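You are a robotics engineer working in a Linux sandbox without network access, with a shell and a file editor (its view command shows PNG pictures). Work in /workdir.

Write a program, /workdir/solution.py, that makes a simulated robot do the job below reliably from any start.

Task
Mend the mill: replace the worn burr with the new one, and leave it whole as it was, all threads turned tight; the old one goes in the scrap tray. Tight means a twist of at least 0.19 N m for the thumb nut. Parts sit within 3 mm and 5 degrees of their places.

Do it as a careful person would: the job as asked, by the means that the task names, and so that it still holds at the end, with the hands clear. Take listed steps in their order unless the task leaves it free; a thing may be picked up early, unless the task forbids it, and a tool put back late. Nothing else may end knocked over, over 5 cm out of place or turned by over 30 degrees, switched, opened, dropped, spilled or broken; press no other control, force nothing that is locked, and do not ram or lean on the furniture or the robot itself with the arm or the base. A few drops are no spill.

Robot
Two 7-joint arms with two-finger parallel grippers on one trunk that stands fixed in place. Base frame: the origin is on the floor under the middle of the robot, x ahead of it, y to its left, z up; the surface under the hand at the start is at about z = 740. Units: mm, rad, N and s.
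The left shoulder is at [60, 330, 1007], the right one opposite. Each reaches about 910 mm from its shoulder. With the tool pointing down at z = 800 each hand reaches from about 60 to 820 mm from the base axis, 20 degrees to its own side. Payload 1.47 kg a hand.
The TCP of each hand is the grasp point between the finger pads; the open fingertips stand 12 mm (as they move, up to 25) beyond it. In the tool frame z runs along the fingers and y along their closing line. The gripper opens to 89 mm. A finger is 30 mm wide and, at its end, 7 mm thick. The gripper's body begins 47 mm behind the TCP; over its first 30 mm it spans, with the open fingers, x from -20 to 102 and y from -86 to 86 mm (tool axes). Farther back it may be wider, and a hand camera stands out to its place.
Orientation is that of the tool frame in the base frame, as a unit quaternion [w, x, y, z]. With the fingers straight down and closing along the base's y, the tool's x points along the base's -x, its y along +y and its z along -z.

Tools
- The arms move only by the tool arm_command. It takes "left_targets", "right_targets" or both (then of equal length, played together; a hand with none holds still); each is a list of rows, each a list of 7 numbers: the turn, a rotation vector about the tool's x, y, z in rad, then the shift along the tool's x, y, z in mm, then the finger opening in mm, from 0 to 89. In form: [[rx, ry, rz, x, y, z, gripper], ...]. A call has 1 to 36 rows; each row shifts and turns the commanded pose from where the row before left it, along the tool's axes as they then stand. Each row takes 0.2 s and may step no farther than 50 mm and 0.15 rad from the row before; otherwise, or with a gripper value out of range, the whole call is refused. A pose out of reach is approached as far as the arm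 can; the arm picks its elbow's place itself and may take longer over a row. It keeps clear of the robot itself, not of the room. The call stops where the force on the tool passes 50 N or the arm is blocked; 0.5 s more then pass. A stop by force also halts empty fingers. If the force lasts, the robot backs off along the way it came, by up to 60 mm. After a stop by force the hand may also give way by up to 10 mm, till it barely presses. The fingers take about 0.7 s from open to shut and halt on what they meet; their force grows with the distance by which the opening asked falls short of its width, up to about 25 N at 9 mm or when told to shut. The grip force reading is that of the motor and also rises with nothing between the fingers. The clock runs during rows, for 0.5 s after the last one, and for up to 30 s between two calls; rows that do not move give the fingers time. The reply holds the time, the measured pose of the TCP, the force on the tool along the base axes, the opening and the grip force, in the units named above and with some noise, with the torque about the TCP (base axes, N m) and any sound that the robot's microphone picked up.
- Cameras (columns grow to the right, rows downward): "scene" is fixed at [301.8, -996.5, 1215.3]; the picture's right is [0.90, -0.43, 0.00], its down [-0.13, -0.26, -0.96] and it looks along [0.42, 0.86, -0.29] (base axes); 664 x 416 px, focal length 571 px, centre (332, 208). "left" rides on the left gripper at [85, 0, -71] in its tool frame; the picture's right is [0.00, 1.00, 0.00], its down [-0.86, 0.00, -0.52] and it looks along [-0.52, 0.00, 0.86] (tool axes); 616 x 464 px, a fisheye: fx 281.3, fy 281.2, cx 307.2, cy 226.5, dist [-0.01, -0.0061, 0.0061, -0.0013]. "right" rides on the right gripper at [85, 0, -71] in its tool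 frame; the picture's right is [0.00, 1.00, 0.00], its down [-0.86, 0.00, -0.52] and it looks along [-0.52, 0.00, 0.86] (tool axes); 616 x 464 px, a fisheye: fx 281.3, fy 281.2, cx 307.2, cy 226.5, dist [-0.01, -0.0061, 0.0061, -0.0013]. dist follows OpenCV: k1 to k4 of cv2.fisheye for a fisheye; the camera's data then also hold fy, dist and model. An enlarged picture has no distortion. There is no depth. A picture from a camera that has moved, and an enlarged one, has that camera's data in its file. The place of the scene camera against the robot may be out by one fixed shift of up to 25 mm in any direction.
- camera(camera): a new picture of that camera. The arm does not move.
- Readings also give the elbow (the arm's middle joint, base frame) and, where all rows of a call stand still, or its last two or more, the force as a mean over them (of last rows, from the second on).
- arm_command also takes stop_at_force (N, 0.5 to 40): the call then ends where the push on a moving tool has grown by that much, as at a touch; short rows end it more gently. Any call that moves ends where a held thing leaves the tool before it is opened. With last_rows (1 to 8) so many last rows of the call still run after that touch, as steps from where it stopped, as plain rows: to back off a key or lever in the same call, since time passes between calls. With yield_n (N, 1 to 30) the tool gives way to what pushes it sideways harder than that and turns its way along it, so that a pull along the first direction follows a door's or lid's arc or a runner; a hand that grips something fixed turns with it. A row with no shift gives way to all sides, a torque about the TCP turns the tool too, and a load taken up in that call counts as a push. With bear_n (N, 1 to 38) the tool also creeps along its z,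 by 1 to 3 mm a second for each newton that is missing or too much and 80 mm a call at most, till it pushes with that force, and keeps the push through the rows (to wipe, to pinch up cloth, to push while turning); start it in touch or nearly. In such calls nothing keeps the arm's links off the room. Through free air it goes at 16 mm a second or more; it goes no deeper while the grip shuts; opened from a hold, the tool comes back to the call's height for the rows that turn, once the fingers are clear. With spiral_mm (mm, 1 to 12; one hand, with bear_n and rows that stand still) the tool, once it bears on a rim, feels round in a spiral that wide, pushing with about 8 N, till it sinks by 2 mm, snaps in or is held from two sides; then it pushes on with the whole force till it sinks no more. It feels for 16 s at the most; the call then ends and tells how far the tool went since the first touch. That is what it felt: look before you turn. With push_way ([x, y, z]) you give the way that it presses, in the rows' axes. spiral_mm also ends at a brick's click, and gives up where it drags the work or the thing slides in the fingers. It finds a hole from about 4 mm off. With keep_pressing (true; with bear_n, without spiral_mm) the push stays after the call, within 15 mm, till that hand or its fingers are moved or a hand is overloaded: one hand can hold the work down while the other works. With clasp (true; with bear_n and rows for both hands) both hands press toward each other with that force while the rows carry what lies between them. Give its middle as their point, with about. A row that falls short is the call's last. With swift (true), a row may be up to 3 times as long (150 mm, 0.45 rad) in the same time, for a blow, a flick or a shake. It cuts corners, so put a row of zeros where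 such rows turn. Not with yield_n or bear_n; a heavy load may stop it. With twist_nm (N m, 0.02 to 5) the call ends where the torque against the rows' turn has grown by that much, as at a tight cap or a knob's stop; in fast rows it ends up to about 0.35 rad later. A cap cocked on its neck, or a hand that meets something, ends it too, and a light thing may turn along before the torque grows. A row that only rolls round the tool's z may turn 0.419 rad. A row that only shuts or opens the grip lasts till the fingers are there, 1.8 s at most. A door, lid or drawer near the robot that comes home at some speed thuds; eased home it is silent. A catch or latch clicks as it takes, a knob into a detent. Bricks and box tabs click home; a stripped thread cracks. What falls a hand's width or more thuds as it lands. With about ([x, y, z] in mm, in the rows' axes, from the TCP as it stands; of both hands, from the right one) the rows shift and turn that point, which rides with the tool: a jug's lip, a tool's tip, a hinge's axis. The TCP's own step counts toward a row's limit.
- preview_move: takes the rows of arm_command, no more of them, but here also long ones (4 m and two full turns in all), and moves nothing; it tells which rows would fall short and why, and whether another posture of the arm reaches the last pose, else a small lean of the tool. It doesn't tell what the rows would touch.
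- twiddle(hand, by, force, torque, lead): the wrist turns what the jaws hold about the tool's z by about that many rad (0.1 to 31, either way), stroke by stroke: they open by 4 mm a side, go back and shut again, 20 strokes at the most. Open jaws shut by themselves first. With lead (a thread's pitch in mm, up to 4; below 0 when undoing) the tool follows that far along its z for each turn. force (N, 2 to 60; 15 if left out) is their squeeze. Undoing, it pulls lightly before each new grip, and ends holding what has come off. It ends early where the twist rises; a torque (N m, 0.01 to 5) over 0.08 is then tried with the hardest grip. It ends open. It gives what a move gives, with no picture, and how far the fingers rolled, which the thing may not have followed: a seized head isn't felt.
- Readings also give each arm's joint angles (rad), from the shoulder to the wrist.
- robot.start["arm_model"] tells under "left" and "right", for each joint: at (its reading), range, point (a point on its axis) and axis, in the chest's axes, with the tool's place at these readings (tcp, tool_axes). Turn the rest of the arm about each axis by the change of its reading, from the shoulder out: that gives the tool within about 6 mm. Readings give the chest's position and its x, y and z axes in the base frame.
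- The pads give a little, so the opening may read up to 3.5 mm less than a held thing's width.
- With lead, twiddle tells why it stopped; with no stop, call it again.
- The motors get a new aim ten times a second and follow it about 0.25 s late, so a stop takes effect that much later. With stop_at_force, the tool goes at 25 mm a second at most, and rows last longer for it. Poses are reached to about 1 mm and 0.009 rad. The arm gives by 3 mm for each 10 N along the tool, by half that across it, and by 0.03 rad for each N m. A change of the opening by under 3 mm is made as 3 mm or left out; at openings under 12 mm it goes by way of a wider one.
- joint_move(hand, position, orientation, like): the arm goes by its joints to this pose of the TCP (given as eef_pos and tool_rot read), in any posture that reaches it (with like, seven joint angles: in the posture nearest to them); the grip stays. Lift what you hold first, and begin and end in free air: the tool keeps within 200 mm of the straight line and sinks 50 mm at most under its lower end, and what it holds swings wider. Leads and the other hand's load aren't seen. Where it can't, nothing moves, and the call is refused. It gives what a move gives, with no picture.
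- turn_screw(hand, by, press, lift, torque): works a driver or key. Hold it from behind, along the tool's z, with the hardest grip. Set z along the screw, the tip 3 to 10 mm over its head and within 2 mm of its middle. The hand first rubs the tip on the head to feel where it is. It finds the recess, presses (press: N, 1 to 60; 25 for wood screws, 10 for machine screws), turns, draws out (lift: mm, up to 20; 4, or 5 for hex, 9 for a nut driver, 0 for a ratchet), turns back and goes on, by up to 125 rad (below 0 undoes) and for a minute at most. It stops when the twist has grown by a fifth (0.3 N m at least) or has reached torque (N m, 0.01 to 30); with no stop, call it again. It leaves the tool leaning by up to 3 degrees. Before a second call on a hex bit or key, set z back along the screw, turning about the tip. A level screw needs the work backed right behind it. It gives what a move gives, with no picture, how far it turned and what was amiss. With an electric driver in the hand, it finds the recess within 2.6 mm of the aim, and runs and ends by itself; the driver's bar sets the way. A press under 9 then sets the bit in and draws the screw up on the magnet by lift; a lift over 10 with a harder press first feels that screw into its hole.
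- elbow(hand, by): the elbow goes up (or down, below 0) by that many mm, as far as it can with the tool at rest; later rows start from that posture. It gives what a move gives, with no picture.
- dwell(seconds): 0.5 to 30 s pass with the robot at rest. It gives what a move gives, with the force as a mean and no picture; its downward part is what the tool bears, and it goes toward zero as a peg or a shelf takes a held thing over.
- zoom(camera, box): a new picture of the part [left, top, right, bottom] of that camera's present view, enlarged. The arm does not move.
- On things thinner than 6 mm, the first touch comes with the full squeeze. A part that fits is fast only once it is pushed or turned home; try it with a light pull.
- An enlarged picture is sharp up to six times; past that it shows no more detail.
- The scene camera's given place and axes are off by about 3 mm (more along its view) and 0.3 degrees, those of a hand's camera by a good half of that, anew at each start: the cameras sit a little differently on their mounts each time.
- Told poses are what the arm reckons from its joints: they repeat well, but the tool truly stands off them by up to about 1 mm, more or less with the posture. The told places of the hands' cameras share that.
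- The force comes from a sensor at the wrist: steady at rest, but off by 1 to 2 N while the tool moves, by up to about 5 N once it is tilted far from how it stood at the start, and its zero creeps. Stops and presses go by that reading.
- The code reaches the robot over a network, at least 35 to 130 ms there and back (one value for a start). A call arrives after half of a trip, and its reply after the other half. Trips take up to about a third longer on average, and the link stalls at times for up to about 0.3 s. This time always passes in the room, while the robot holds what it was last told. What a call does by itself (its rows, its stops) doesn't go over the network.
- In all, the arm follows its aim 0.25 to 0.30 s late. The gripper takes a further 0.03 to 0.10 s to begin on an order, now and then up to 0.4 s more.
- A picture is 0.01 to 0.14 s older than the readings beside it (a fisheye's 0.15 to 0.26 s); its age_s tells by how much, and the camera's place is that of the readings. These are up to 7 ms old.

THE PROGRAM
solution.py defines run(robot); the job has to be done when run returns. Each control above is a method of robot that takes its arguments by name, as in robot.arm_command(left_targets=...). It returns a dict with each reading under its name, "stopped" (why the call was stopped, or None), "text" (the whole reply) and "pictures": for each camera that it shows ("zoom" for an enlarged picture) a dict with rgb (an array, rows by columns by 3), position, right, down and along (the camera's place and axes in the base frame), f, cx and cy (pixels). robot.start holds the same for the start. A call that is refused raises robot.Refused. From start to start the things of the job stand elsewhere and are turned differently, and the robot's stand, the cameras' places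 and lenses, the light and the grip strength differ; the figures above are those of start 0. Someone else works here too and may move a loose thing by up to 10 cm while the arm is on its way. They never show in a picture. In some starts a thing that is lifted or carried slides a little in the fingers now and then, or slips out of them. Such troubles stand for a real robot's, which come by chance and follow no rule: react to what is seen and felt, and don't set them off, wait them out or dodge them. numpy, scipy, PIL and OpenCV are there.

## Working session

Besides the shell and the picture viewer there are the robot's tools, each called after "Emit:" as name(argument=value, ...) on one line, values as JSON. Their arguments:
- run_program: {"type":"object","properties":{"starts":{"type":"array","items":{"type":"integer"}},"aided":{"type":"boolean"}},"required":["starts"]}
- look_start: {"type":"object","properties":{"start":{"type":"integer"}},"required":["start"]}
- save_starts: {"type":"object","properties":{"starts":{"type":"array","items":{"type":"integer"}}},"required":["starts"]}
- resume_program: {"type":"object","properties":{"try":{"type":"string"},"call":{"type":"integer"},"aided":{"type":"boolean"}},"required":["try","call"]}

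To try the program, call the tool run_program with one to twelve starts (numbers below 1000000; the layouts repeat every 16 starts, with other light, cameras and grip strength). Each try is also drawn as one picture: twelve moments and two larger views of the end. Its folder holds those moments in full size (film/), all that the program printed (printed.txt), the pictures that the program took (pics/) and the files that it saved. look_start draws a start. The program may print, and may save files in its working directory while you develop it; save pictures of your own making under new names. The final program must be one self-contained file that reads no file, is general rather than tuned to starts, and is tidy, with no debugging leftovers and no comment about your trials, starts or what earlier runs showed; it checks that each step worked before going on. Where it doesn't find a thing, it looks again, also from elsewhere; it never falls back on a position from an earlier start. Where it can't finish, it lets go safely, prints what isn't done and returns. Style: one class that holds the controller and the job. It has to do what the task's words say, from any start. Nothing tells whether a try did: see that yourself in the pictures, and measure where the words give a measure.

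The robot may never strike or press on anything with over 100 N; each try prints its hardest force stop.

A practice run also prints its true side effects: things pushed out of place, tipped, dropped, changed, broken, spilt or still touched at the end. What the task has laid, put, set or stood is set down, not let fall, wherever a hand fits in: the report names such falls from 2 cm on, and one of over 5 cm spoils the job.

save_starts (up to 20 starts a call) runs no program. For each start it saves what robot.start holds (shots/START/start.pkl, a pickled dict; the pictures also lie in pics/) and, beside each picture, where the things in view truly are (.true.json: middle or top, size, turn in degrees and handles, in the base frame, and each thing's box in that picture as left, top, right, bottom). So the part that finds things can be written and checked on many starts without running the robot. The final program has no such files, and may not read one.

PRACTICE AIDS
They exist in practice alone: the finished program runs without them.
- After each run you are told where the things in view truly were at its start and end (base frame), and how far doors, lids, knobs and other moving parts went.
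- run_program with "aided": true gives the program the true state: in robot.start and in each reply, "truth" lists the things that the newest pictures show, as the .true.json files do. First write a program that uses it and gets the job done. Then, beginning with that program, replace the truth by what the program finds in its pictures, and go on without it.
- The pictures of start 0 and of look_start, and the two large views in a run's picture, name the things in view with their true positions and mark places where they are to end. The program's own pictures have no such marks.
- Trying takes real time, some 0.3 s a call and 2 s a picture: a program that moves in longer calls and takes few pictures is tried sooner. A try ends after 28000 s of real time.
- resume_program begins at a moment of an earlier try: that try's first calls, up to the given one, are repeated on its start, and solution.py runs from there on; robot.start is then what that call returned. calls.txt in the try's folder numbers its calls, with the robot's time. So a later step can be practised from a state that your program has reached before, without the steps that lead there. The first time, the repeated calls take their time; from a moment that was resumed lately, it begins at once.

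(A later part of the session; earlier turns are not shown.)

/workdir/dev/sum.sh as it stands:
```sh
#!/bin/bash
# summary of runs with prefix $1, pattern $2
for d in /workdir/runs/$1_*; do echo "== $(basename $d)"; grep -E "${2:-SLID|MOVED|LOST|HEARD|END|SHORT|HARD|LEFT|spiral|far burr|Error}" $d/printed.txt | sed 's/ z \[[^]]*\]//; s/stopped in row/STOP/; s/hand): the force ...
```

Emit:
run_program(starts=[1,3,4,5,6,7], aided=true)

```text
start 1: the program ran to its end; ended at 364 s after 218 calls; force stops 0; side effects: none; picture: runs/012_start1/film.png
truly, at the start (base frame, mm): new burr middle [709.0, -311.0, 763.0], turned 55.0 degrees; brass hopper middle [630.0, -110.0, 839.0], turned -90.0 degrees; mill crank middle [630.0, -153.0, 902.0], turned -90.0 degrees; thumb nut middle [630.0, -110.0, 905.0], turned -90.0 degrees; worn burr middle [630.0, -110.0, 828.0], turned -90.0 degrees; scrap top [536.0, 254.0, 744.0], turned -85.0 degrees; scrap tray middle [536.0, 254.0, 752.0], turned -85.0 degrees
truly, at the end (base frame, mm): new burr middle [630.0, -110.0, 828.0], turned 55.0 degrees; brass hopper middle [630.0, -112.0, 839.0], turned -90.0 degrees; mill crank middle [629.0, -153.0, 902.0], turned -91.0 degrees; thumb nut middle [630.0, -110.0, 905.0], turned -28.0 degrees; worn burr middle [537.0, 254.0, 767.0], turned -90.0 degrees; scrap top [536.0, 254.0, 744.0], turned -85.0 degrees; scrap tray middle [536.0, 254.0, 752.0], turned -85.0 degrees; leaflet middle [911.0, -393.0, 873.0], turned -77.0 degrees
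1.   ] F [-0.9, -3.6, 1.9] T [0.03, 0.01, 0.03] open 24.0 24.6 q [0.7, 0.5, -0.4, 1.5, 0.2, 1.2, 1.8] stop None
     thumb nut [630.0, -110.0, 910.0] -68.0 0 [902.0, 919.0]
on t 289.9 p [ 630.  -110.7  927.5] yaw 91.5 z [ 0.    -0.003 -1.   ] F [-0.1, -3.1, 0.4] T [0.0, 0.05, 0.04] open 24.0 24.9 q [0.6, 0.5, -0.4, 1.5, 0.2, 1.2, 1.8] stop None
     thumb nut [630.0, -110.0, 910.0] 69.0 0 [901.0, 918.0]
on t 296.8 p [ 630.  -111.2  926.7] yaw 91.1 z [ 0.    -0.003 -1.   ] F [0.0, -3.5, 0.6] T [0.06, -0.05, 0.02] open 24.0 24.7 q [0.7, 0.5, -0.4, 1.5, 0.2, 1.2, 1.8] stop None
     thumb nut [630.0, -110.0, 909.0] -157.0 0 [901.0, 918.0]
on t 303.4 p [ 630.  -111.2  925.7] yaw 91.6 z [ 0.    -0.003 -1.   ] F [0.4, -2.9, 0.6] T [0.02, -0.05, 0.03] open 24.0 25.4 q [0.6, 0.5, -0.3, 1.5, 0.2, 1.2, 1.8] stop None
     thumb nut [630.0, -110.0, 908.0] -21.0 0 [900.0, 917.0]
on t 309.9 p [ 630.1 -110.9  924.8] yaw 91.6 z [-0.001 -0.004 -1.   ] F [-0.6, -3.4, 0.6] T [0.04, -0.01, 0.03] open 24.0 25.0 q [0.6, 0.5, -0.4, 1.5, 0.2, 1.2, 1.8] stop None
     thumb nut [630.0, -110.0, 908.0] 114.0 0 [899.0, 916.0]
on t 316.6 p [ 630.1 -111.4  924.5] yaw 91.1 z [ 0.001 -0.004 -1.   ] F [0.4, -2.9, 1.7] T [0.07, -0.09, 0.04] open 24.0 25.0 q [0.6, 0.5, -0.4, 1.5, 0.2, 1.2, 1.8] stop None
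     thumb nut [630.0, -110.0, 907.0] -112.0 0 [899.0, 916.0]
on t 323.1 p [ 630.1 -111.5  923.9] yaw 91.6 z [ 0.    -0.003 -1.   ] F [0.2, -2.8, 1.1] T [0.08, -0.06, 0.01] open 24.0 24.9 q [0.6, 0.5, -0.4, 1.5, 0.2, 1.2, 1.8] stop None
     thumb nut [630.0, -110.0, 907.0] 24.0 0 [898.0, 915.0]
on t 330.2 p [ 630.  -111.2  922.6] yaw 91.6 z [ 0.    -0.003 -1.   ] F [0.3, -3.5, 0.4] T [0.08, -0.06, 0.03] open 24.0 25.0 q [0.7, 0.5, -0.4, 1.5, 0.2, 1.2, 1.8] stop None
     thumb nut [630.0, -110.0, 906.0] 159.0 0 [897.0, 914.0]
on t 336.8 p [ 630.2 -111.   922.2] yaw 140.1 z [ 0. -0. -1.] F [-1.4, -0.4, 0.9] T [-0.07, 0.05, -0.24] open 24.0 25.0 q [0.5, 0.5, -0.2, 1.5, 0.1, 1.2, 1.0] stop stopped in row 11 (right hand): the torque grew by the amount asked; the commanded pose is
     thumb nut [630.0, -110.0, 905.0] -17.0 0 [897.0, 914.0]
TIGHT 25.1 [(0.01, 24.8, -17, -90), (0.04, 24.0, -17, -90), (0.17, 24.0, -19, -91), (0.28, 24.0, -23, -91), (0.35, 24.3, -26, -91), (0.26, 24.8, -27, -91), (0.27, 25.3, -27, -91), (0.16, 25.6, -28, -91), (0.18, 25.6, -28, -91), (0.12, 25.9, -28, -91), (0.12, 25.6, -28, -91), (0.05, 25.6, -28, -91), (-0.07, 24.8, -28, -91), (-0.03, 24.3, -28, -91)]
END done

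start 3: the program ran to its end; ended at 357 s after 218 calls; force stops 0; side effects: none; picture: runs/012_start3/film.png
truly, at the start (base frame, mm): new burr middle [534.0, -170.0, 763.0], turned 54.0 degrees; brass hopper middle [630.0, -60.0, 839.0], turned -90.0 degrees; mill crank middle [630.0, -103.0, 902.0], turned -90.0 degrees; thumb nut middle [630.0, -60.0, 905.0], turned -90.0 degrees; worn burr middle [630.0, -60.0, 828.0], turned -90.0 degrees; scrap top [622.0, 381.0, 744.0], turned -87.0 degrees
truly, at the end (base frame, mm): new burr middle [630.0, -60.0, 828.0], turned 54.0 degrees; brass hopper middle [630.0, -60.0, 839.0], turned -89.0 degrees; mill crank middle [630.0, -103.0, 902.0], turned -91.0 degrees; thumb nut middle [630.0, -60.0, 905.0], turned -32.0 degrees; worn burr middle [622.0, 381.0, 767.0], turned -90.0 degrees; scrap top [622.0, 381.0, 744.0], turned -87.0 degrees; scrap tray middle [622.0, 381.0, 752.0], turned -87.0 degrees; leaflet middle [865.0, -378.0, 873.0], turned -97.0 degrees
 -59.8 927.9] yaw 94.5 z [-0.003 -0.    -1.   ] F [-0.2, 0.3, 0.1] T [-0.02, 0.0, 0.02] open 24.5 22.8 q [0.8, 0.6, -0.5, 1.3, 0.3, 1.2, 1.8] stop None
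     thumb nut [630.0, -60.0, 910.0] -65.0 0 [902.0, 919.0]
on t 282.6 p [630.1 -59.8 927.2] yaw 94.6 z [ 0.003  0.    -1.   ] F [0.5, 0.3, 0.0] T [-0.02, 0.03, 0.02] open 24.0 22.9 q [0.7, 0.6, -0.4, 1.3, 0.3, 1.2, 1.8] stop None
     thumb nut [630.0, -60.0, 910.0] 70.0 0 [901.0, 918.0]
on t 289.0 p [629.8 -60.1 926.8] yaw 94.3 z [-0.001  0.001 -1.   ] F [-0.3, -0.4, 0.1] T [0.04, -0.02, 0.03] open 24.0 23.4 q [0.8, 0.6, -0.5, 1.3, 0.3, 1.2, 1.8] stop None
     thumb nut [630.0, -60.0, 909.0] -155.0 0 [901.0, 918.0]
on t 295.9 p [629.9 -60.4 925.6] yaw 94.8 z [ 0.003  0.    -1.   ] F [0.0, -0.6, 0.0] T [0.05, 0.01, 0.0] open 24.0 22.9 q [0.8, 0.6, -0.4, 1.3, 0.3, 1.2, 1.8] stop None
     thumb nut [630.0, -60.0, 908.0] -20.0 0 [900.0, 917.0]
on t 302.5 p [629.8 -60.2 925. ] yaw 94.3 z [ 0.001 -0.001 -1.   ] F [0.0, -0.2, 0.0] T [0.0, 0.04, 0.01] open 24.0 23.2 q [0.8, 0.6, -0.5, 1.3, 0.3, 1.2, 1.8] stop None
     thumb nut [630.0, -60.0, 908.0] 115.0 0 [899.0, 916.0]
on t 309.0 p [629.9 -60.3 924.9] yaw 94.8 z [ 0. -0. -1.] F [0.3, -0.5, 0.6] T [0.07, -0.01, 0.03] open 24.0 22.7 q [0.8, 0.6, -0.4, 1.3, 0.3, 1.2, 1.8] stop None
     thumb nut [630.0, -60.0, 907.0] -110.0 0 [899.0, 916.0]
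on t 315.8 p [629.9 -59.7 924.2] yaw 95.2 z [-0.     0.003 -1.   ] F [0.6, 0.2, 0.1] T [0.05, 0.0, 0.01] open 24.0 22.8 q [0.8, 0.6, -0.5, 1.3, 0.3, 1.2, 1.8] stop None
     thumb nut [630.0, -60.0, 907.0] 26.0 0 [898.0, 915.0]
on t 323.1 p [630.  -60.3 922.6] yaw 94.6 z [ 0.001 -0.001 -1.   ] F [-0.1, -0.3, -0.1] T [-0.02, -0.02, -0.03] open 24.0 23.3 q [0.8, 0.6, -0.4, 1.3, 0.3, 1.2, 1.8] stop None
     thumb nut [630.0, -60.0, 906.0] 160.0 0 [897.0, 914.0]
on t 330.7 p [630.4 -60.9 922.3] yaw 140.7 z [-0.001 -0.004 -1.   ] F [0.1, -0.8, 0.2] T [0.01, 0.04, -0.28] open 25.7 22.5 q [0.7, 0.6, -0.3, 1.3, 0.2, 1.2, 1.0] stop stopped in row 12 (right hand): the torque grew by the amount asked; the commanded pose is
     thumb nut [630.0, -60.0, 905.0] -31.0 0 [897.0, 914.0]
TIGHT 23.2 [(0.16, 25.9, -31, -90), (0.06, 25.7, -31, -90), (0.08, 25.7, -31, -90), (0.03, 25.2, -31, -90), (-0.14, 24.5, -31, -90), (0.07, 24.0, -31, -90), (0.27, 24.5, -32, -90), (0.2, 25.2, -32, -91), (0.2, 25.7, -32, -91), (0.19, 25.7, -32, -91), (0.1, 25.9, -32, -91), (-0.03, 25.7, -32, -91), (0.02, 25.7, -32, -91), (-0.06, 25.2, -32, -91)]
END done

start 4: the program crashed; ended at 4 s after 4 calls; force stops 0; side effects: none; picture: runs/012_start4/film.png
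truly, at the start (base frame, mm): new burr middle [667.0, -224.0, 763.0], turned 15.0 degrees; brass hopper middle [630.0, -10.0, 839.0], turned -90.0 degrees; mill crank middle [630.0, -53.0, 902.0], turned -90.0 degrees; thumb nut middle [630.0, -10.0, 905.0], turned -90.0 degrees; worn burr middle [630.0, -10.0, 828.0], turned -90.0 degrees; scrap top [562.0, 375.0, 744.0], turned -68.0 degrees
truly, at the end (base frame, mm): new burr middle [667.0, -224.0, 763.0], turned 15.0 degrees; brass hopper middle [630.0, -10.0, 839.0], turned -90.0 degrees; mill crank middle [630.0, -53.0, 902.0], turned -90.0 degrees; thumb nut middle [630.0, -10.0, 905.0], turned -90.0 degrees; worn burr middle [630.0, -10.0, 828.0], turned -90.0 degrees; scrap top [562.0, 375.0, 744.0], turned -68.0 degrees; scrap tray middle [562.0, 375.0, 752.0], turned -68.0 degrees
jm t 2.5 p [ 540.2  430.9 1039.2] yaw 90.0 z [-0.001  0.001 -1.   ] F [0.2, -0.3, -0.3] T [0.06, 0.02, 0.0] open 88.8 0.1 q [-0.1, 0.0, -0.1, 1.8, 0.0, 1.3, -1.8] stop None
Traceback (most recent call last):
  File "solution.py", line 149, in run
    try: job(s)
         ~~~^^^
  File "solution.py", line 158, in job
    jm(h,[600,M[1]+60,1080],-np.pi/2); s.look(h,'over')
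    ~~^^^^^^^^^^^^^^^^^^^^^^^^^^^^^^^
  File "solution.py", line 155, in jm
    s.call('joint_move',hand=h,position=list(map(float,p)),orientation=[q[3],q[0],q[1],q[2]],like=[float(-sd*az),0.3,0,1.5,0,1.2,float(sd*(yaw-az)-np.pi)]); s.yaw[h]=yaw; s.log('jm',h)
    ~~~~~~^^^^^^^^^^^^^^^^^^^^^^^^^^^^^^^^^^^^^^^^^^^^^^^^^^^^^^^^^^^^^^^^^^^^^^^^^^^^^^^^^^^^^^^^^^^^^^^^^^^^^^^^^^^^^^^^^^^^^^^^^^^^^^^^^^^^^^^^^^^^^^^^^
  File "solution.py", line 100, in call
    B.call(s,name,**k); s.note()
    ~~~~~~^^^^^^^^^^^^
  File "solution.py", line 21, in call
    s.last=getattr(s.r,name)(**k)
           ~~~~~~~~~~~~~~~~~^^^^^
Refused: it found no way there; nothing moved

start 5: the program crashed; ended at 192 s after 116 calls; force stops 0; side effects: none; picture: runs/012_start5/film.png
truly, at the start (base frame, mm): new burr middle [749.0, -268.0, 763.0], turned 0.0 degrees; brass hopper middle [630.0, -60.0, 839.0], turned -90.0 degrees; mill crank middle [630.0, -103.0, 902.0], turned -90.0 degrees; thumb nut middle [630.0, -60.0, 905.0], turned -90.0 degrees; worn burr middle [630.0, -60.0, 828.0], turned -90.0 degrees; scrap top [596.0, 277.0, 744.0], turned -113.0 degrees
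truly, at the end (base frame, mm): new burr middle [749.0, -268.0, 763.0], turned 0.0 degrees; brass hopper middle [581.0, -283.0, 770.0], turned -90.0 degrees; mill crank middle [431.0, 21.0, 759.0], turned -90.0 degrees; thumb nut middle [482.0, -152.0, 748.0], turned -22.0 degrees; worn burr middle [597.0, 277.0, 767.0], turned -90.0 degrees; scrap top [596.0, 277.0, 744.0], turned -113.0 degrees; leaflet middle [955.0, -396.0, 873.0], turned -89.0 degrees; scrap tray middle [596.0, 277.0, 752.0], turned -113.0 degrees
 0 [740.0, 800.0]
worn t 145.8 p [630.  -60.3 863.9] yaw -90.1 z [-0.003 -0.006 -1.   ] F [-0.3, -0.2, 0.3] T [0.04, -0.05, 0.0] open 44.8 0.0 q [0.3, 0.7, 0.2, 1.4, -0.2, 1.1, -1.0] stop None
grab worn burr t 147.1 p [629.8 -60.3 864.9] yaw -90.1 z [-0.003 -0.006 -1.   ] F [-0.4, 0.0, 0.6] T [0.0, -0.05, -0.02] open 20.8 21.3 q [0.3, 0.7, 0.2, 1.4, -0.2, 1.1, -1.0] stop None
parked worn burr t 158.7 p [550.1 110.7 798.9] yaw -90.0 z [ 0.003 -0.006 -1.   ] F [-0.5, -0.1, -0.1] T [0.01, -0.08, -0.01] open 49.7 0.1 q [0.6, 0.9, 0.3, 1.3, -0.2, 1.0, -0.7] stop None
     worn burr [552.0, 111.0, 763.0] -90.0 0 [740.0, 786.0]
grab worn burr t 174.5 p [552.1 111.3 799.8] yaw 90.2 z [ 0.001  0.004 -1.   ] F [0.0, 0.3, -0.5] T [-0.08, -0.04, 0.0] open 20.8 20.9 q [0.3, 0.5, 0.1, 2.0, -0.1, 0.7, -1.1] stop None
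parked worn burr t 184.9 p [596.3 276.9 803.7] yaw 90.2 z [-0.     0.003 -1.   ] F [-0.5, 0.3, -0.5] T [-0.05, -0.07, 0.0] open 49.7 0.1 q [0.0, 0.4, 0.1, 2.0, -0.0, 0.7, -1.4] stop None
     worn burr [597.0, 277.0, 767.0] -90.0 0 [744.0, 790.0]
SHORT [-4.7 -2.4  0.7]
   TEXT: ['right hand out of reach, approached as far as the arm can: row 7 (row 7: the arm is stretched; short by 5.0 mm and 0.0 rad)']
short t 192.0 p [ 744.3 -270.4  980.7] yaw -90.0 z [ 0.003  0.    -1.   ] F [-0.7, -0.7, 0.5] T [0.1, -0.11, -0.01] open 54.8 0.0 q [0.1, 1.1, 0.0, 0.4, -0.0, 1.7, -1.5] stop None
Traceback (most recent call last):
  File "solution.py", line 149, in run
    try: job(s)
         ~~~^^^
  File "solution.py", line 229, in job
    pick(h,'new burr'); fit('new burr',805,60); s.move(h,M+up(970)); s.look(h,'new_on',M+up(850),70)
    ~~~~^^^^^^^^^^^^^^
  File "solution.py", line 209, in pick
    F=s.foot(n); s.yawto(h,yaw,F*[1,1,0]+up(980),55.); s.look(h,n.split()[0]+'_high',F+up(15),110)
                 ~~~~~~~^^^^^^^^^^^^^^^^^^^^^^^^^^^^^
  File "solution.py", line 123, in yawto
    if n==0: s.move(h,p0 if p is None else p,down(yaw),g)
             ~~~~~~^^^^^^^^^^^^^^^^^^^^^^^^^^^^^^^^^^^^^^
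  File "solution.py", line 47, in move
    if np.linalg.norm(e)>3: print('SHORT',e); extra(s); s.log('short',h); raise RuntimeError('short')
                                                                          ^^^^^^^^^^^^^^^^^^^^^^^^^^^
RuntimeError: short

start 6: the program ran to its end; ended at 160 s after 90 calls; force stops 1, the hardest at 58 N; side effects: none; picture: runs/012_start6/film.png
truly, at the start (base frame, mm): new burr middle [443.0, -148.0, 763.0], turned -129.0 degrees; brass hopper middle [630.0, -60.0, 839.0], turned -90.0 degrees; mill crank middle [630.0, -103.0, 902.0], turned -90.0 degrees; thumb nut middle [630.0, -60.0, 905.0], turned -90.0 degrees; worn burr middle [630.0, -60.0, 828.0], turned -90.0 degrees; scrap top [628.0, 373.0, 744.0], turned -125.0 degrees
truly, at the end (base frame, mm): new burr middle [443.0, -148.0, 763.0], turned -129.0 degrees; brass hopper middle [400.0, -332.0, 770.0], turned -90.0 degrees; mill crank middle [580.0, -270.0, 759.0], turned -90.0 degrees; thumb nut middle [479.0, 30.0, 748.0], turned -23.0 degrees; worn burr middle [630.0, -60.0, 828.0], turned -89.0 degrees; scrap top [628.0, 373.0, 744.0], turned -125.0 degrees; scrap tray middle [628.0, 373.0, 752.0], turned -125.0 degrees; leaflet middle [827.0, -311.0, 873.0], turned -84.0 degrees
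90.0 z [ 0.    -0.003 -1.   ] F [0.9, 0.0, 0.0] T [0.04, 0.01, -0.01] open 24.1 27.8 q [0.4, 0.6, 0.1, 1.4, -0.0, 1.2, -1.1] stop None
SLID 116.3 mill crank [-44.4  -0.1  11.2] [-43.6  -0.5   7.7] tilt 0 yaw -90.0 [580.0, -270.0, 759.0] open 24.1 28.0 tcp [ 580.5 -226.4  766.5] stopped in row 6 (right hand): the force on the tool changed by as much as was asked; the commanded pose now lies on the row's line, as far along as the tool got
parked mill crank t 117.3 p [ 580.4 -226.4  766.5] yaw -90.0 z [-0.003 -0.006 -1.   ] F [0.1, -0.1, 0.0] T [0.01, 0.01, 0.0] open 45.2 0.0 q [0.2, 0.5, -0.0, 2.0, 0.0, 0.7, -1.4] stop None
     mill crank [580.0, -270.0, 759.0] -90.0 0 [740.0, 778.0]
hop pre t 125.2 p [ 643.1 -138.1  912.2] yaw -169.8 z [-0.106  0.606 -0.789] F [0.0, 0.1, -0.1] T [0.0, -0.01, 0.0] open 26.1 0.0 q [0.0, 0.6, 0.1, 1.5, 0.7, 1.2, -0.4] stop None
grab brass hopper t 129.0 p [ 638.1 -105.1  870.4] yaw -169.8 z [-0.104  0.609 -0.786] F [-0.2, 1.5, 2.4] T [0.21, -0.03, 0.01] open 7.3 28.0 q [0.1, 0.6, 0.1, 1.6, 0.7, 1.1, -0.4] stop None
parked brass hopper t 142.0 p [ 407.9 -375.6  801.9] yaw -170.1 z [-0.106  0.606 -0.788] F [0.0, 0.0, -0.1] T [0.01, -0.01, -0.01] open 26.1 0.0 q [-0.2, 0.2, -0.2, 2.4, 0.7, 1.1, -1.1] stop None
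     brass hopper [400.0, -332.0, 770.0] -90.0 0 [740.0, 800.0]
worn t 153.1 p [629.3 -60.3 864.9] yaw -89.8 z [-0.003 -0.    -1.   ] F [0.3, 0.0, 0.3] T [0.01, 0.04, 0.0] open 44.9 0.1 q [0.2, 0.7, 0.3, 1.4, -0.2, 1.1, -1.0] stop None
grab worn burr t 154.4 p [629.6 -60.8 864.6] yaw -89.8 z [-0.003 -0.    -1.   ] F [2.9, -0.3, 0.4] T [0.04, 0.1, 0.0] open 20.8 27.9 q [0.2, 0.7, 0.3, 1.4, -0.2, 1.1, -1.0] stop None
SLID 157.2 worn burr [ 0.8  0.5 36.6] [ 1.7  3.1 71.3] tilt 0 yaw -89.0 [630.0, -60.0, 828.0] open 10.6 27.8 tcp [631.4 -60.8 899.4] stopped in row 8 (right hand): the arm was blocked (hand on something outside); the commanded pose is now the measured one
SLID 159.6 worn burr [ 1.7  3.1 71.3] [ 2.6  0.3 71.5] tilt 0 yaw -89.0 [630.0, -60.0, 828.0] open 9.9 28.4 tcp [630.4 -59.9 899.5] stopped in row 3 (right hand): the force on the tool passed its limit at 58 N (the readings are from after the stop); the commanded pose is now the measured one
HARD t 159.6 p [630.4 -59.9 899.5] yaw -92.4 z [-0.011 -0.038 -0.999] F [5.1, 1.1, 0.0] T [0.01, -0.15, 0.05] open 9.9 28.4 q [0.3, 0.7, 0.3, 1.3, -0.2, 1.2, -1.0] stop stopped in row 3 (right hand): the force on the tool passed its limit at 58 N (the reading
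END lost hard

start 7: the program ran to its end; ended at 353 s after 218 calls; force stops 0; side effects: none; picture: runs/012_start7/film.png
truly, at the start (base frame, mm): new burr middle [607.0, -302.0, 763.0], turned -10.0 degrees; brass hopper middle [630.0, -110.0, 839.0], turned -90.0 degrees; mill crank middle [630.0, -153.0, 902.0], turned -90.0 degrees; thumb nut middle [630.0, -110.0, 905.0], turned -90.0 degrees; worn burr middle [630.0, -110.0, 828.0], turned -90.0 degrees; scrap top [619.0, 211.0, 744.0], turned -101.0 degrees
truly, at the end (base frame, mm): new burr middle [630.0, -110.0, 828.0], turned -12.0 degrees; brass hopper middle [631.0, -111.0, 839.0], turned -87.0 degrees; mill crank middle [630.0, -153.0, 902.0], turned -90.0 degrees; thumb nut middle [630.0, -110.0, 905.0], turned -33.0 degrees; worn burr middle [620.0, 211.0, 767.0], turned -90.0 degrees; scrap top [619.0, 211.0, 744.0], turned -101.0 degrees; leaflet middle [833.0, -307.0, 873.0], turned -85.0 degrees; scrap tray middle [619.0, 211.0, 752.0], turned -101.0 degrees
9, -0.3] T [0.06, -0.1, 0.02] open 24.1 28.2 q [0.7, 0.5, -0.4, 1.5, 0.2, 1.2, 1.8] stop None
     thumb nut [630.0, -110.0, 910.0] -67.0 0 [902.0, 919.0]
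on t 280.1 p [ 630.  -109.8  927.5] yaw 91.1 z [ 0.001  0.001 -1.   ] F [0.7, 3.3, -0.1] T [0.03, 0.02, 0.03] open 24.1 27.6 q [0.7, 0.5, -0.4, 1.5, 0.2, 1.2, 1.8] stop None
     thumb nut [630.0, -110.0, 910.0] 69.0 0 [901.0, 918.0]
on t 286.4 p [ 629.9 -110.3  927.1] yaw 91.1 z [ 0.001  0.001 -1.   ] F [2.9, 2.5, -0.2] T [0.0, -0.01, 0.02] open 24.1 27.9 q [0.7, 0.5, -0.4, 1.5, 0.2, 1.2, 1.8] stop None
     thumb nut [630.0, -110.0, 909.0] -157.0 0 [901.0, 918.0]
on t 293.1 p [ 630.  -110.1  926.8] yaw 91.1 z [-0.     0.003 -1.   ] F [0.5, 2.8, -0.1] T [-0.01, -0.05, 0.02] open 24.1 28.0 q [0.6, 0.5, -0.4, 1.5, 0.2, 1.2, 1.8] stop None
     thumb nut [630.0, -110.0, 908.0] -22.0 0 [900.0, 917.0]
on t 300.9 p [ 630.2 -110.1  925. ] yaw 91.9 z [-0.     0.003 -1.   ] F [0.1, 0.5, -0.3] T [-0.01, -0.09, -0.02] open 24.1 27.9 q [0.7, 0.5, -0.4, 1.5, 0.2, 1.2, 1.8] stop None
     thumb nut [630.0, -110.0, 908.0] 114.0 0 [899.0, 916.0]
on t 308.4 p [ 629.9 -110.   925.7] yaw 91.1 z [ 0.001  0.001 -1.   ] F [-1.2, -0.1, 1.7] T [-0.02, -0.03, -0.03] open 24.1 27.9 q [0.7, 0.5, -0.4, 1.5, 0.2, 1.2, 1.8] stop None
     thumb nut [630.0, -110.0, 907.0] -111.0 0 [899.0, 916.0]
on t 314.9 p [ 630.2 -110.5  923.6] yaw 91.6 z [-0.001  0.001 -1.   ] F [-0.5, 0.2, -0.2] T [-0.02, -0.06, -0.02] open 24.1 28.1 q [0.6, 0.5, -0.4, 1.5, 0.2, 1.2, 1.8] stop None
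     thumb nut [630.0, -110.0, 907.0] 24.0 0 [898.0, 915.0]
on t 321.5 p [ 630.2 -110.6  923.5] yaw 91.8 z [ 0.001  0.001 -1.   ] F [-0.1, -0.1, 0.1] T [-0.02, -0.03, 0.03] open 24.1 28.1 q [0.7, 0.5, -0.4, 1.5, 0.2, 1.2, 1.8] stop None
     thumb nut [630.0, -110.0, 906.0] 159.0 0 [897.0, 914.0]
on t 328.0 p [ 631.1 -111.3  922.6] yaw 137.4 z [ 0.002 -0.005 -1.   ] F [1.1, -0.7, 0.1] T [-0.07, -0.05, -0.24] open 25.6 27.7 q [0.5, 0.5, -0.2, 1.5, 0.1, 1.2, 1.0] stop stopped in row 12 (right hand): the torque grew by the amount asked; the commanded pose is
     thumb nut [630.0, -110.0, 905.0] -32.0 0 [897.0, 914.0]
TIGHT 27.9 [(0.15, 25.9, -32, -90), (0.05, 25.6, -32, -90), (0.03, 25.6, -32, -90), (-0.1, 25.2, -32, -90), (-0.11, 24.5, -32, -90), (0.16, 24.1, -32, -90), (0.28, 24.8, -33, -90), (0.2, 25.2, -33, -90), (0.26, 25.6, -33, -90), (0.14, 25.6, -33, -91), (0.04, 25.9, -34, -91), (-0.03, 25.6, -34, -91), (-0.1, 25.6, -34, -91), (-0.08, 25.2, -33, -91)]
END done
```

```bash
cd /workdir; dev/sum.sh 012; dev/sum.sh 012 TIGHT 400
```

```text
== 012_start1
MOVED 90.2 thumb nut [630.0, -110.0, 912.0] -> [630.0, -109.0, 920.0] 17.0 0 seen 88.2
SLID 114.3 mill crank [-44.2   0.2  10.5] [-43.1   0.    7. ] tilt 0 yaw -90.0 [431.0, -30.0, 759.0] open 24.0 24.2 tcp [431.1  13.1 766. ] STOP 6 (right 
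END done
== 012_start3
MOVED 88.1 thumb nut [630.0, -60.0, 912.0] -> [630.0, -59.0, 920.0] 22.0 0 seen 86.1
SLID 111.2 mill crank [-43.6  -0.1  10.3] [-42.4  -0.3   7. ] tilt 0 yaw -90.0 [610.0, -309.0, 759.0] open 24.0 23.2 tcp [ 610.3 -266.6  766. ] STOP 6 (right 
END done
== 012_start4
== 012_start5
SLID 111.9 mill crank [-43.4   0.5  10.3] [-43.4   0.9  13. ] tilt 8 yaw -90.0 [431.0, 19.0, 932.0] open 24.0 20.7 tcp [430.2  62.4 944.9] None
SLID 115.5 mill crank [-43.4   0.9  13. ] [-42.    1.4   6.7] tilt 0 yaw -90.0 [431.0, 21.0, 759.0] open 24.0 21.2 tcp [429.7  63.  765.6] STOP 6 (right 
SHORT [-4.7 -2.4  0.7]
    if np.linalg.norm(e)>3: print('SHORT',e); extra(s); s.log('short',h); raise RuntimeError('short')
RuntimeError: short
== 012_start6
MOVED 90.5 thumb nut [630.0, -60.0, 911.0] -> [630.0, -59.0, 919.0] 20.0 0 seen 88.4
SLID 116.3 mill crank [-44.4  -0.1  11.2] [-43.6  -0.5   7.7] tilt 0 yaw -90.0 [580.0, -270.0, 759.0] open 24.1 28.0 tcp [ 580.5 -226.4  766.5] STOP 6 (right 
SLID 157.2 worn burr [ 0.8  0.5 36.6] [ 1.7  3.1 71.3] tilt 0 yaw -89.0 [630.0, -60.0, 828.0] open 10.6 27.8 tcp [631.4 -60.8 899.4] STOP 8 (right hand): the arm was blocked (hand on something outside); the commanded pose is now t
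SLID 159.6 worn burr [ 1.7  3.1 71.3] [ 2.6  0.3 71.5] tilt 0 yaw -89.0 [630.0, -60.0, 828.0] open 9.9 28.4 tcp [630.4 -59.9 899.5] STOP 3 (right hand): the force on the tool passed its limit at 58 N (the readings are from after t
HARD t 159.6 p [630.4 -59.9 899.5] yaw -92.4 F [5.1, 1.1, 0.0] T [0.01, -0.15, 0.05] open 9.9 28.4 q [0.3, 0.7, 0.3, 1.3, -0.2, 1.2, -1.0] stop STOP 3 (right hand): the force on the tool passed its limit at 58 N (the reading
END lost hard
== 012_start7
SLID 112.7 mill crank [-43.6   0.2   9.9] [-44.   -0.3  12.9] tilt 7 yaw -90.0 [430.0, -31.0, 765.0] open 24.1 28.2 tcp [430.4  13.  777.8] None
SLID 114.5 mill crank [-44.   -0.3  12.9] [-42.7   0.2   7.4] tilt 0 yaw -90.0 [431.0, -30.0, 759.0] open 24.1 27.5 tcp [430.9  12.7 766.3] STOP 6 (right 
SLID 128.4 brass hopper [ -0.1 -15.8  51.8] [ -1.5 -16.1  55.7] tilt 2 yaw -88.0 [628.0, -109.0, 948.0] open 7.2 28.0 tcp [ 637.8 -155.   982. ] None
SLID 218.0 brass hopper [ -0.2 -15.9  51.2] [  0.9 -15.5  54.4] tilt 2 yaw -87.0 [631.0, -110.0, 947.0] open 7.2 28.0 tcp [ 638.1 -155.1  980.4] None
END done
== 012_start1
TIGHT 25.1 [(0.01, 24.8, -17, -90), (0.04, 24.0, -17, -90), (0.17, 24.0, -19, -91), (0.28, 24.0, -23, -91), (0.35, 24.3, -26, -91), (0.26, 24.8, -27, -91), (0.27, 25.3, -27, -91), (0.16, 25.6, -28, -91), (0.18, 25.6, -28, -91), (0.12, 25.9, -28, -91), (0.12, 25.6, -28, -91), (0.05, 25.6, -28, -91), (-0.07, 24.8, -28, -91), (-0.03, 24.3, -28, -91)]
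== 012_start3
TIGHT 23.2 [(0.16, 25.9, -31, -90), (0.06, 25.7, -31, -90), (0.08, 25.7, -31, -90), (0.03, 25.2, -31, -90), (-0.14, 24.5, -31, -90), (0.07, 24.0, -31, -90), (0.27, 24.5, -32, -90), (0.2, 25.2, -32, -91), (0.2, 25.7, -32, -91), (0.19, 25.7, -32, -91), (0.1, 25.9, -32, -91), (-0.03, 25.7, -32, -91), (0.02, 25.7, -32, -91), (-0.06, 25.2, -32, -91)]
== 012_start4
== 012_start5
== 012_start6
== 012_start7
TIGHT 27.9 [(0.15, 25.9, -32, -90), (0.05, 25.6, -32, -90), (0.03, 25.6, -32, -90), (-0.1, 25.2, -32, -90), (-0.11, 24.5, -32, -90), (0.16, 24.1, -32, -90), (0.28, 24.8, -33, -90), (0.2, 25.2, -33, -90), (0.26, 25.6, -33, -90), (0.14, 25.6, -33, -91), (0.04, 25.9, -34, -91), (-0.03, 25.6, -34, -91), (-0.1, 25.6, -34, -91), (-0.08, 25.2, -33, -91)]
```

```bash
cd /workdir; ls; cat dev/base.py; cat dev/rect.py
```

```text
dev
pics
runs
shots
show.py
solution.py
start0
import numpy as np, cv2, pickle
from scipy.spatial.transform import Rotation as Rot

def down(yaw=0.0, pitch=0.0, roll=0.0):
    R0=np.diag([-1.0,1.0,-1.0])
    return Rot.from_euler('z',yaw).as_matrix()@R0@Rot.from_euler('y',pitch).as_matrix()@Rot.from_euler('x',roll).as_matrix()

class B:
    def __init__(s,robot):
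        s.r=robot; s.last=robot.start; s.n=0
        s.grip={h:(float(min(89,robot.start[h+'_opening'])) if robot.start[h+'_grasp_force']<5 else 0.0) for h in('left','right')}
        s.cmd={h:s.pose(h) for h in('left','right')}
    def pose(s,h):
        q=s.last[h+'_tool_rot']
        return np.array(s.last[h+'_eef_pos'],float),Rot.from_quat([q[1],q[2],q[3],q[0]]).as_matrix()
    def log(s,tag,h='right'):
        d=s.last; p,R=s.pose(h)
        yaw=np.degrees(np.arctan2(-R[1,0],-R[0,0]))
        print(tag,'t',d['clock'],'p',p,'yaw %.1f'%yaw,'z',np.round(R[:,2],3),'F',d[h+'_force'],'T',d[h+'_wrist_torque'],'open',d[h+'_opening'],d[h+'_grasp_force'],'q',np.round(d[h+'_joint angles'],1).tolist(),'stop',d['stopped'] and d['stopped'][:90])
    def call(s,name,**k):
        s.last=getattr(s.r,name)(**k)
        if name in('twiddle','joint_move'): s.cmd[k['hand']]=s.pose(k['hand'])
        return s.last
    def rows(s,h,p1,R1=None,g=None,step=40,astep=0.14):
        p0,R0=s.cmd[h]
        if R1 is None: R1=R0
        if g is None: g=s.grip[h]
        s.grip[h]=g
        rv=Rot.from_matrix(R0.T@R1).as_rotvec()
        d=np.array(p1,float)-p0
        n=int(max(1,np.ceil(np.linalg.norm(d)/step),np.ceil(np.linalg.norm(rv)/astep)))
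        out=[];R=R0
        for i in range(n):
            out.append([*map(float,rv/n),*map(float,R.T@d/n),float(g)])
            R=R@Rot.from_rotvec(rv/n).as_matrix()
        return out
    def move(s,h,p1,R1=None,g=None,step=40,astep=0.14,**k):
        rows=s.rows(h,p1,R1,g,step,astep)
        for i in range(0,len(rows),36):
            s.call('arm_command',**{h+'_targets':rows[i:i+36]},**k)
            if s.last['stopped']: break
        R1=s.cmd[h][1] if R1 is None else R1
        p,R=s.pose(h)
        if s.last['stopped'] or 'bear_n' in k or 'yield_n' in k: s.cmd[h]=(p,R1 if np.linalg.norm(R-R1)<0.03 else R)
        elif np.linalg.norm(s.last[h+'_force'])<2.5:
            e=p-np.array(p1,float)
            if np.linalg.norm(e)>3: print('SHORT',e); extra(s); s.log('short',h); raise RuntimeError('short')
            else: s.cmd[h]=(np.array(p1,float)+0.3*e,R1@Rot.from_rotvec(0.2*Rot.from_matrix(R1.T@R).as_rotvec()).as_matrix())
        else: s.cmd[h]=(np.array(p1,float),R1)
        return s.last
    def hold(s,h,g,n=1,**k):
        s.grip[h]=g
        return s.call('arm_command',**{h+'_targets':[[0,0,0,0,0,0,float(g)]]*n},**k)
    def save(s,name,pic):
        cv2.imwrite(name+'.png',pic['rgb'][...,::-1]); pickle.dump(pic,open(name+'.pkl','wb'))
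    def shot(s,cam,name):
        d=s.r.camera(camera=cam); s.save(name,d['pictures'][cam]); return d['pictures'][cam]
    def zoom(s,cam,box,name):
        d=s.r.zoom(camera=cam,box=[int(round(v)) for v in box]); s.save(name,d['pictures']['zoom']); return d['pictures']['zoom']
    def zoomat(s,cam,pic,P,half,name):
        u,v=project(pic,np.array(P,float)); H,W=pic['rgb'].shape[:2]
        return s.zoom(cam,[max(0,u-half),max(0,v-half*H/W),min(W,u+half),min(H,v+half*H/W)],name)

def project(pic,P):
    d=np.asarray(P,float)-pic['position']
    x,y,z=d@pic['right'],d@pic['down'],d@pic['along']
    if pic.get('model')=='fisheye':
        r=np.hypot(x,y); t=np.arctan2(r,z); k=pic['dist']
        td=t*(1+k[0]*t**2+k[1]*t**4+k[2]*t**6+k[3]*t**8)/np.maximum(r,1e-9)
        return np.stack([pic['cx']+pic['f']*x*td,pic['cy']+pic['fy']*y*td],-1)
    return np.stack([pic['cx']+pic['f']*x/z,pic['cy']+pic.get('fy',pic['f'])*y/z],-1)
def truth(d,name):
    for t in d['truth']:
        if t['name']==name: return t
def tr(b,*names):
    for t in b.last.get('truth',[]):
        if any(n in t['name'] for n in names): print('    ',t['name'],t.get('centre'),t['yaw'],t.get('tilt'),t.get('foot_top_z'))
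def extra(b):
    print('   TEXT:',[l for l in b.last['text'].split('\n') if not l.startswith(('left_','right_','chest','clock','right joints','left joints'))])
import sys; sys.path.insert(0,'/workdir/dev')
from base import *
def rect(pic,origin,ax,ay,x0,x1,y0,y1,s=5,grid=10):
    xs=np.arange(x0,x1,1/s); ys=np.arange(y1,y0,-1/s)
    X,Y=np.meshgrid(xs,ys)
    P=np.array(origin,float)+X[...,None]*np.array(ax,float)+Y[...,None]*np.array(ay,float)
    uv=project(pic,P).astype(np.float32)
    im=cv2.remap(pic['rgb'][...,::-1].copy(),uv[...,0],uv[...,1],cv2.INTER_CUBIC)
    if grid:
        o=im.copy()
        for x in np.arange(np.ceil(x0/grid)*grid,x1,grid):
            u=int((x-x0)*s); cv2.line(o,(u,0),(u,im.shape[0]),(255,255,0),1); cv2.putText(im,'%d'%x,(u+1,10),0,0.35,(0,0,255),1);cv2.putText(o,'%d'%x,(u+1,10),0,0.35,(0,0,255),1)
        for y in np.arange(np.ceil(y0/grid)*grid,y1,grid):
            v=int((y1-y)*s); cv2.line(o,(0,v),(im.shape[1],v),(255,255,0),1); cv2.putText(im,'%d'%y,(0,v-1),0,0.35,(0,0,255),1);cv2.putText(o,'%d'%y,(0,v-1),0,0.35,(0,0,255),1)
        im=cv2.addWeighted(im,0.7,o,0.3,0)
    return im
def ld(f): return pickle.load(open(f,'rb'))
```

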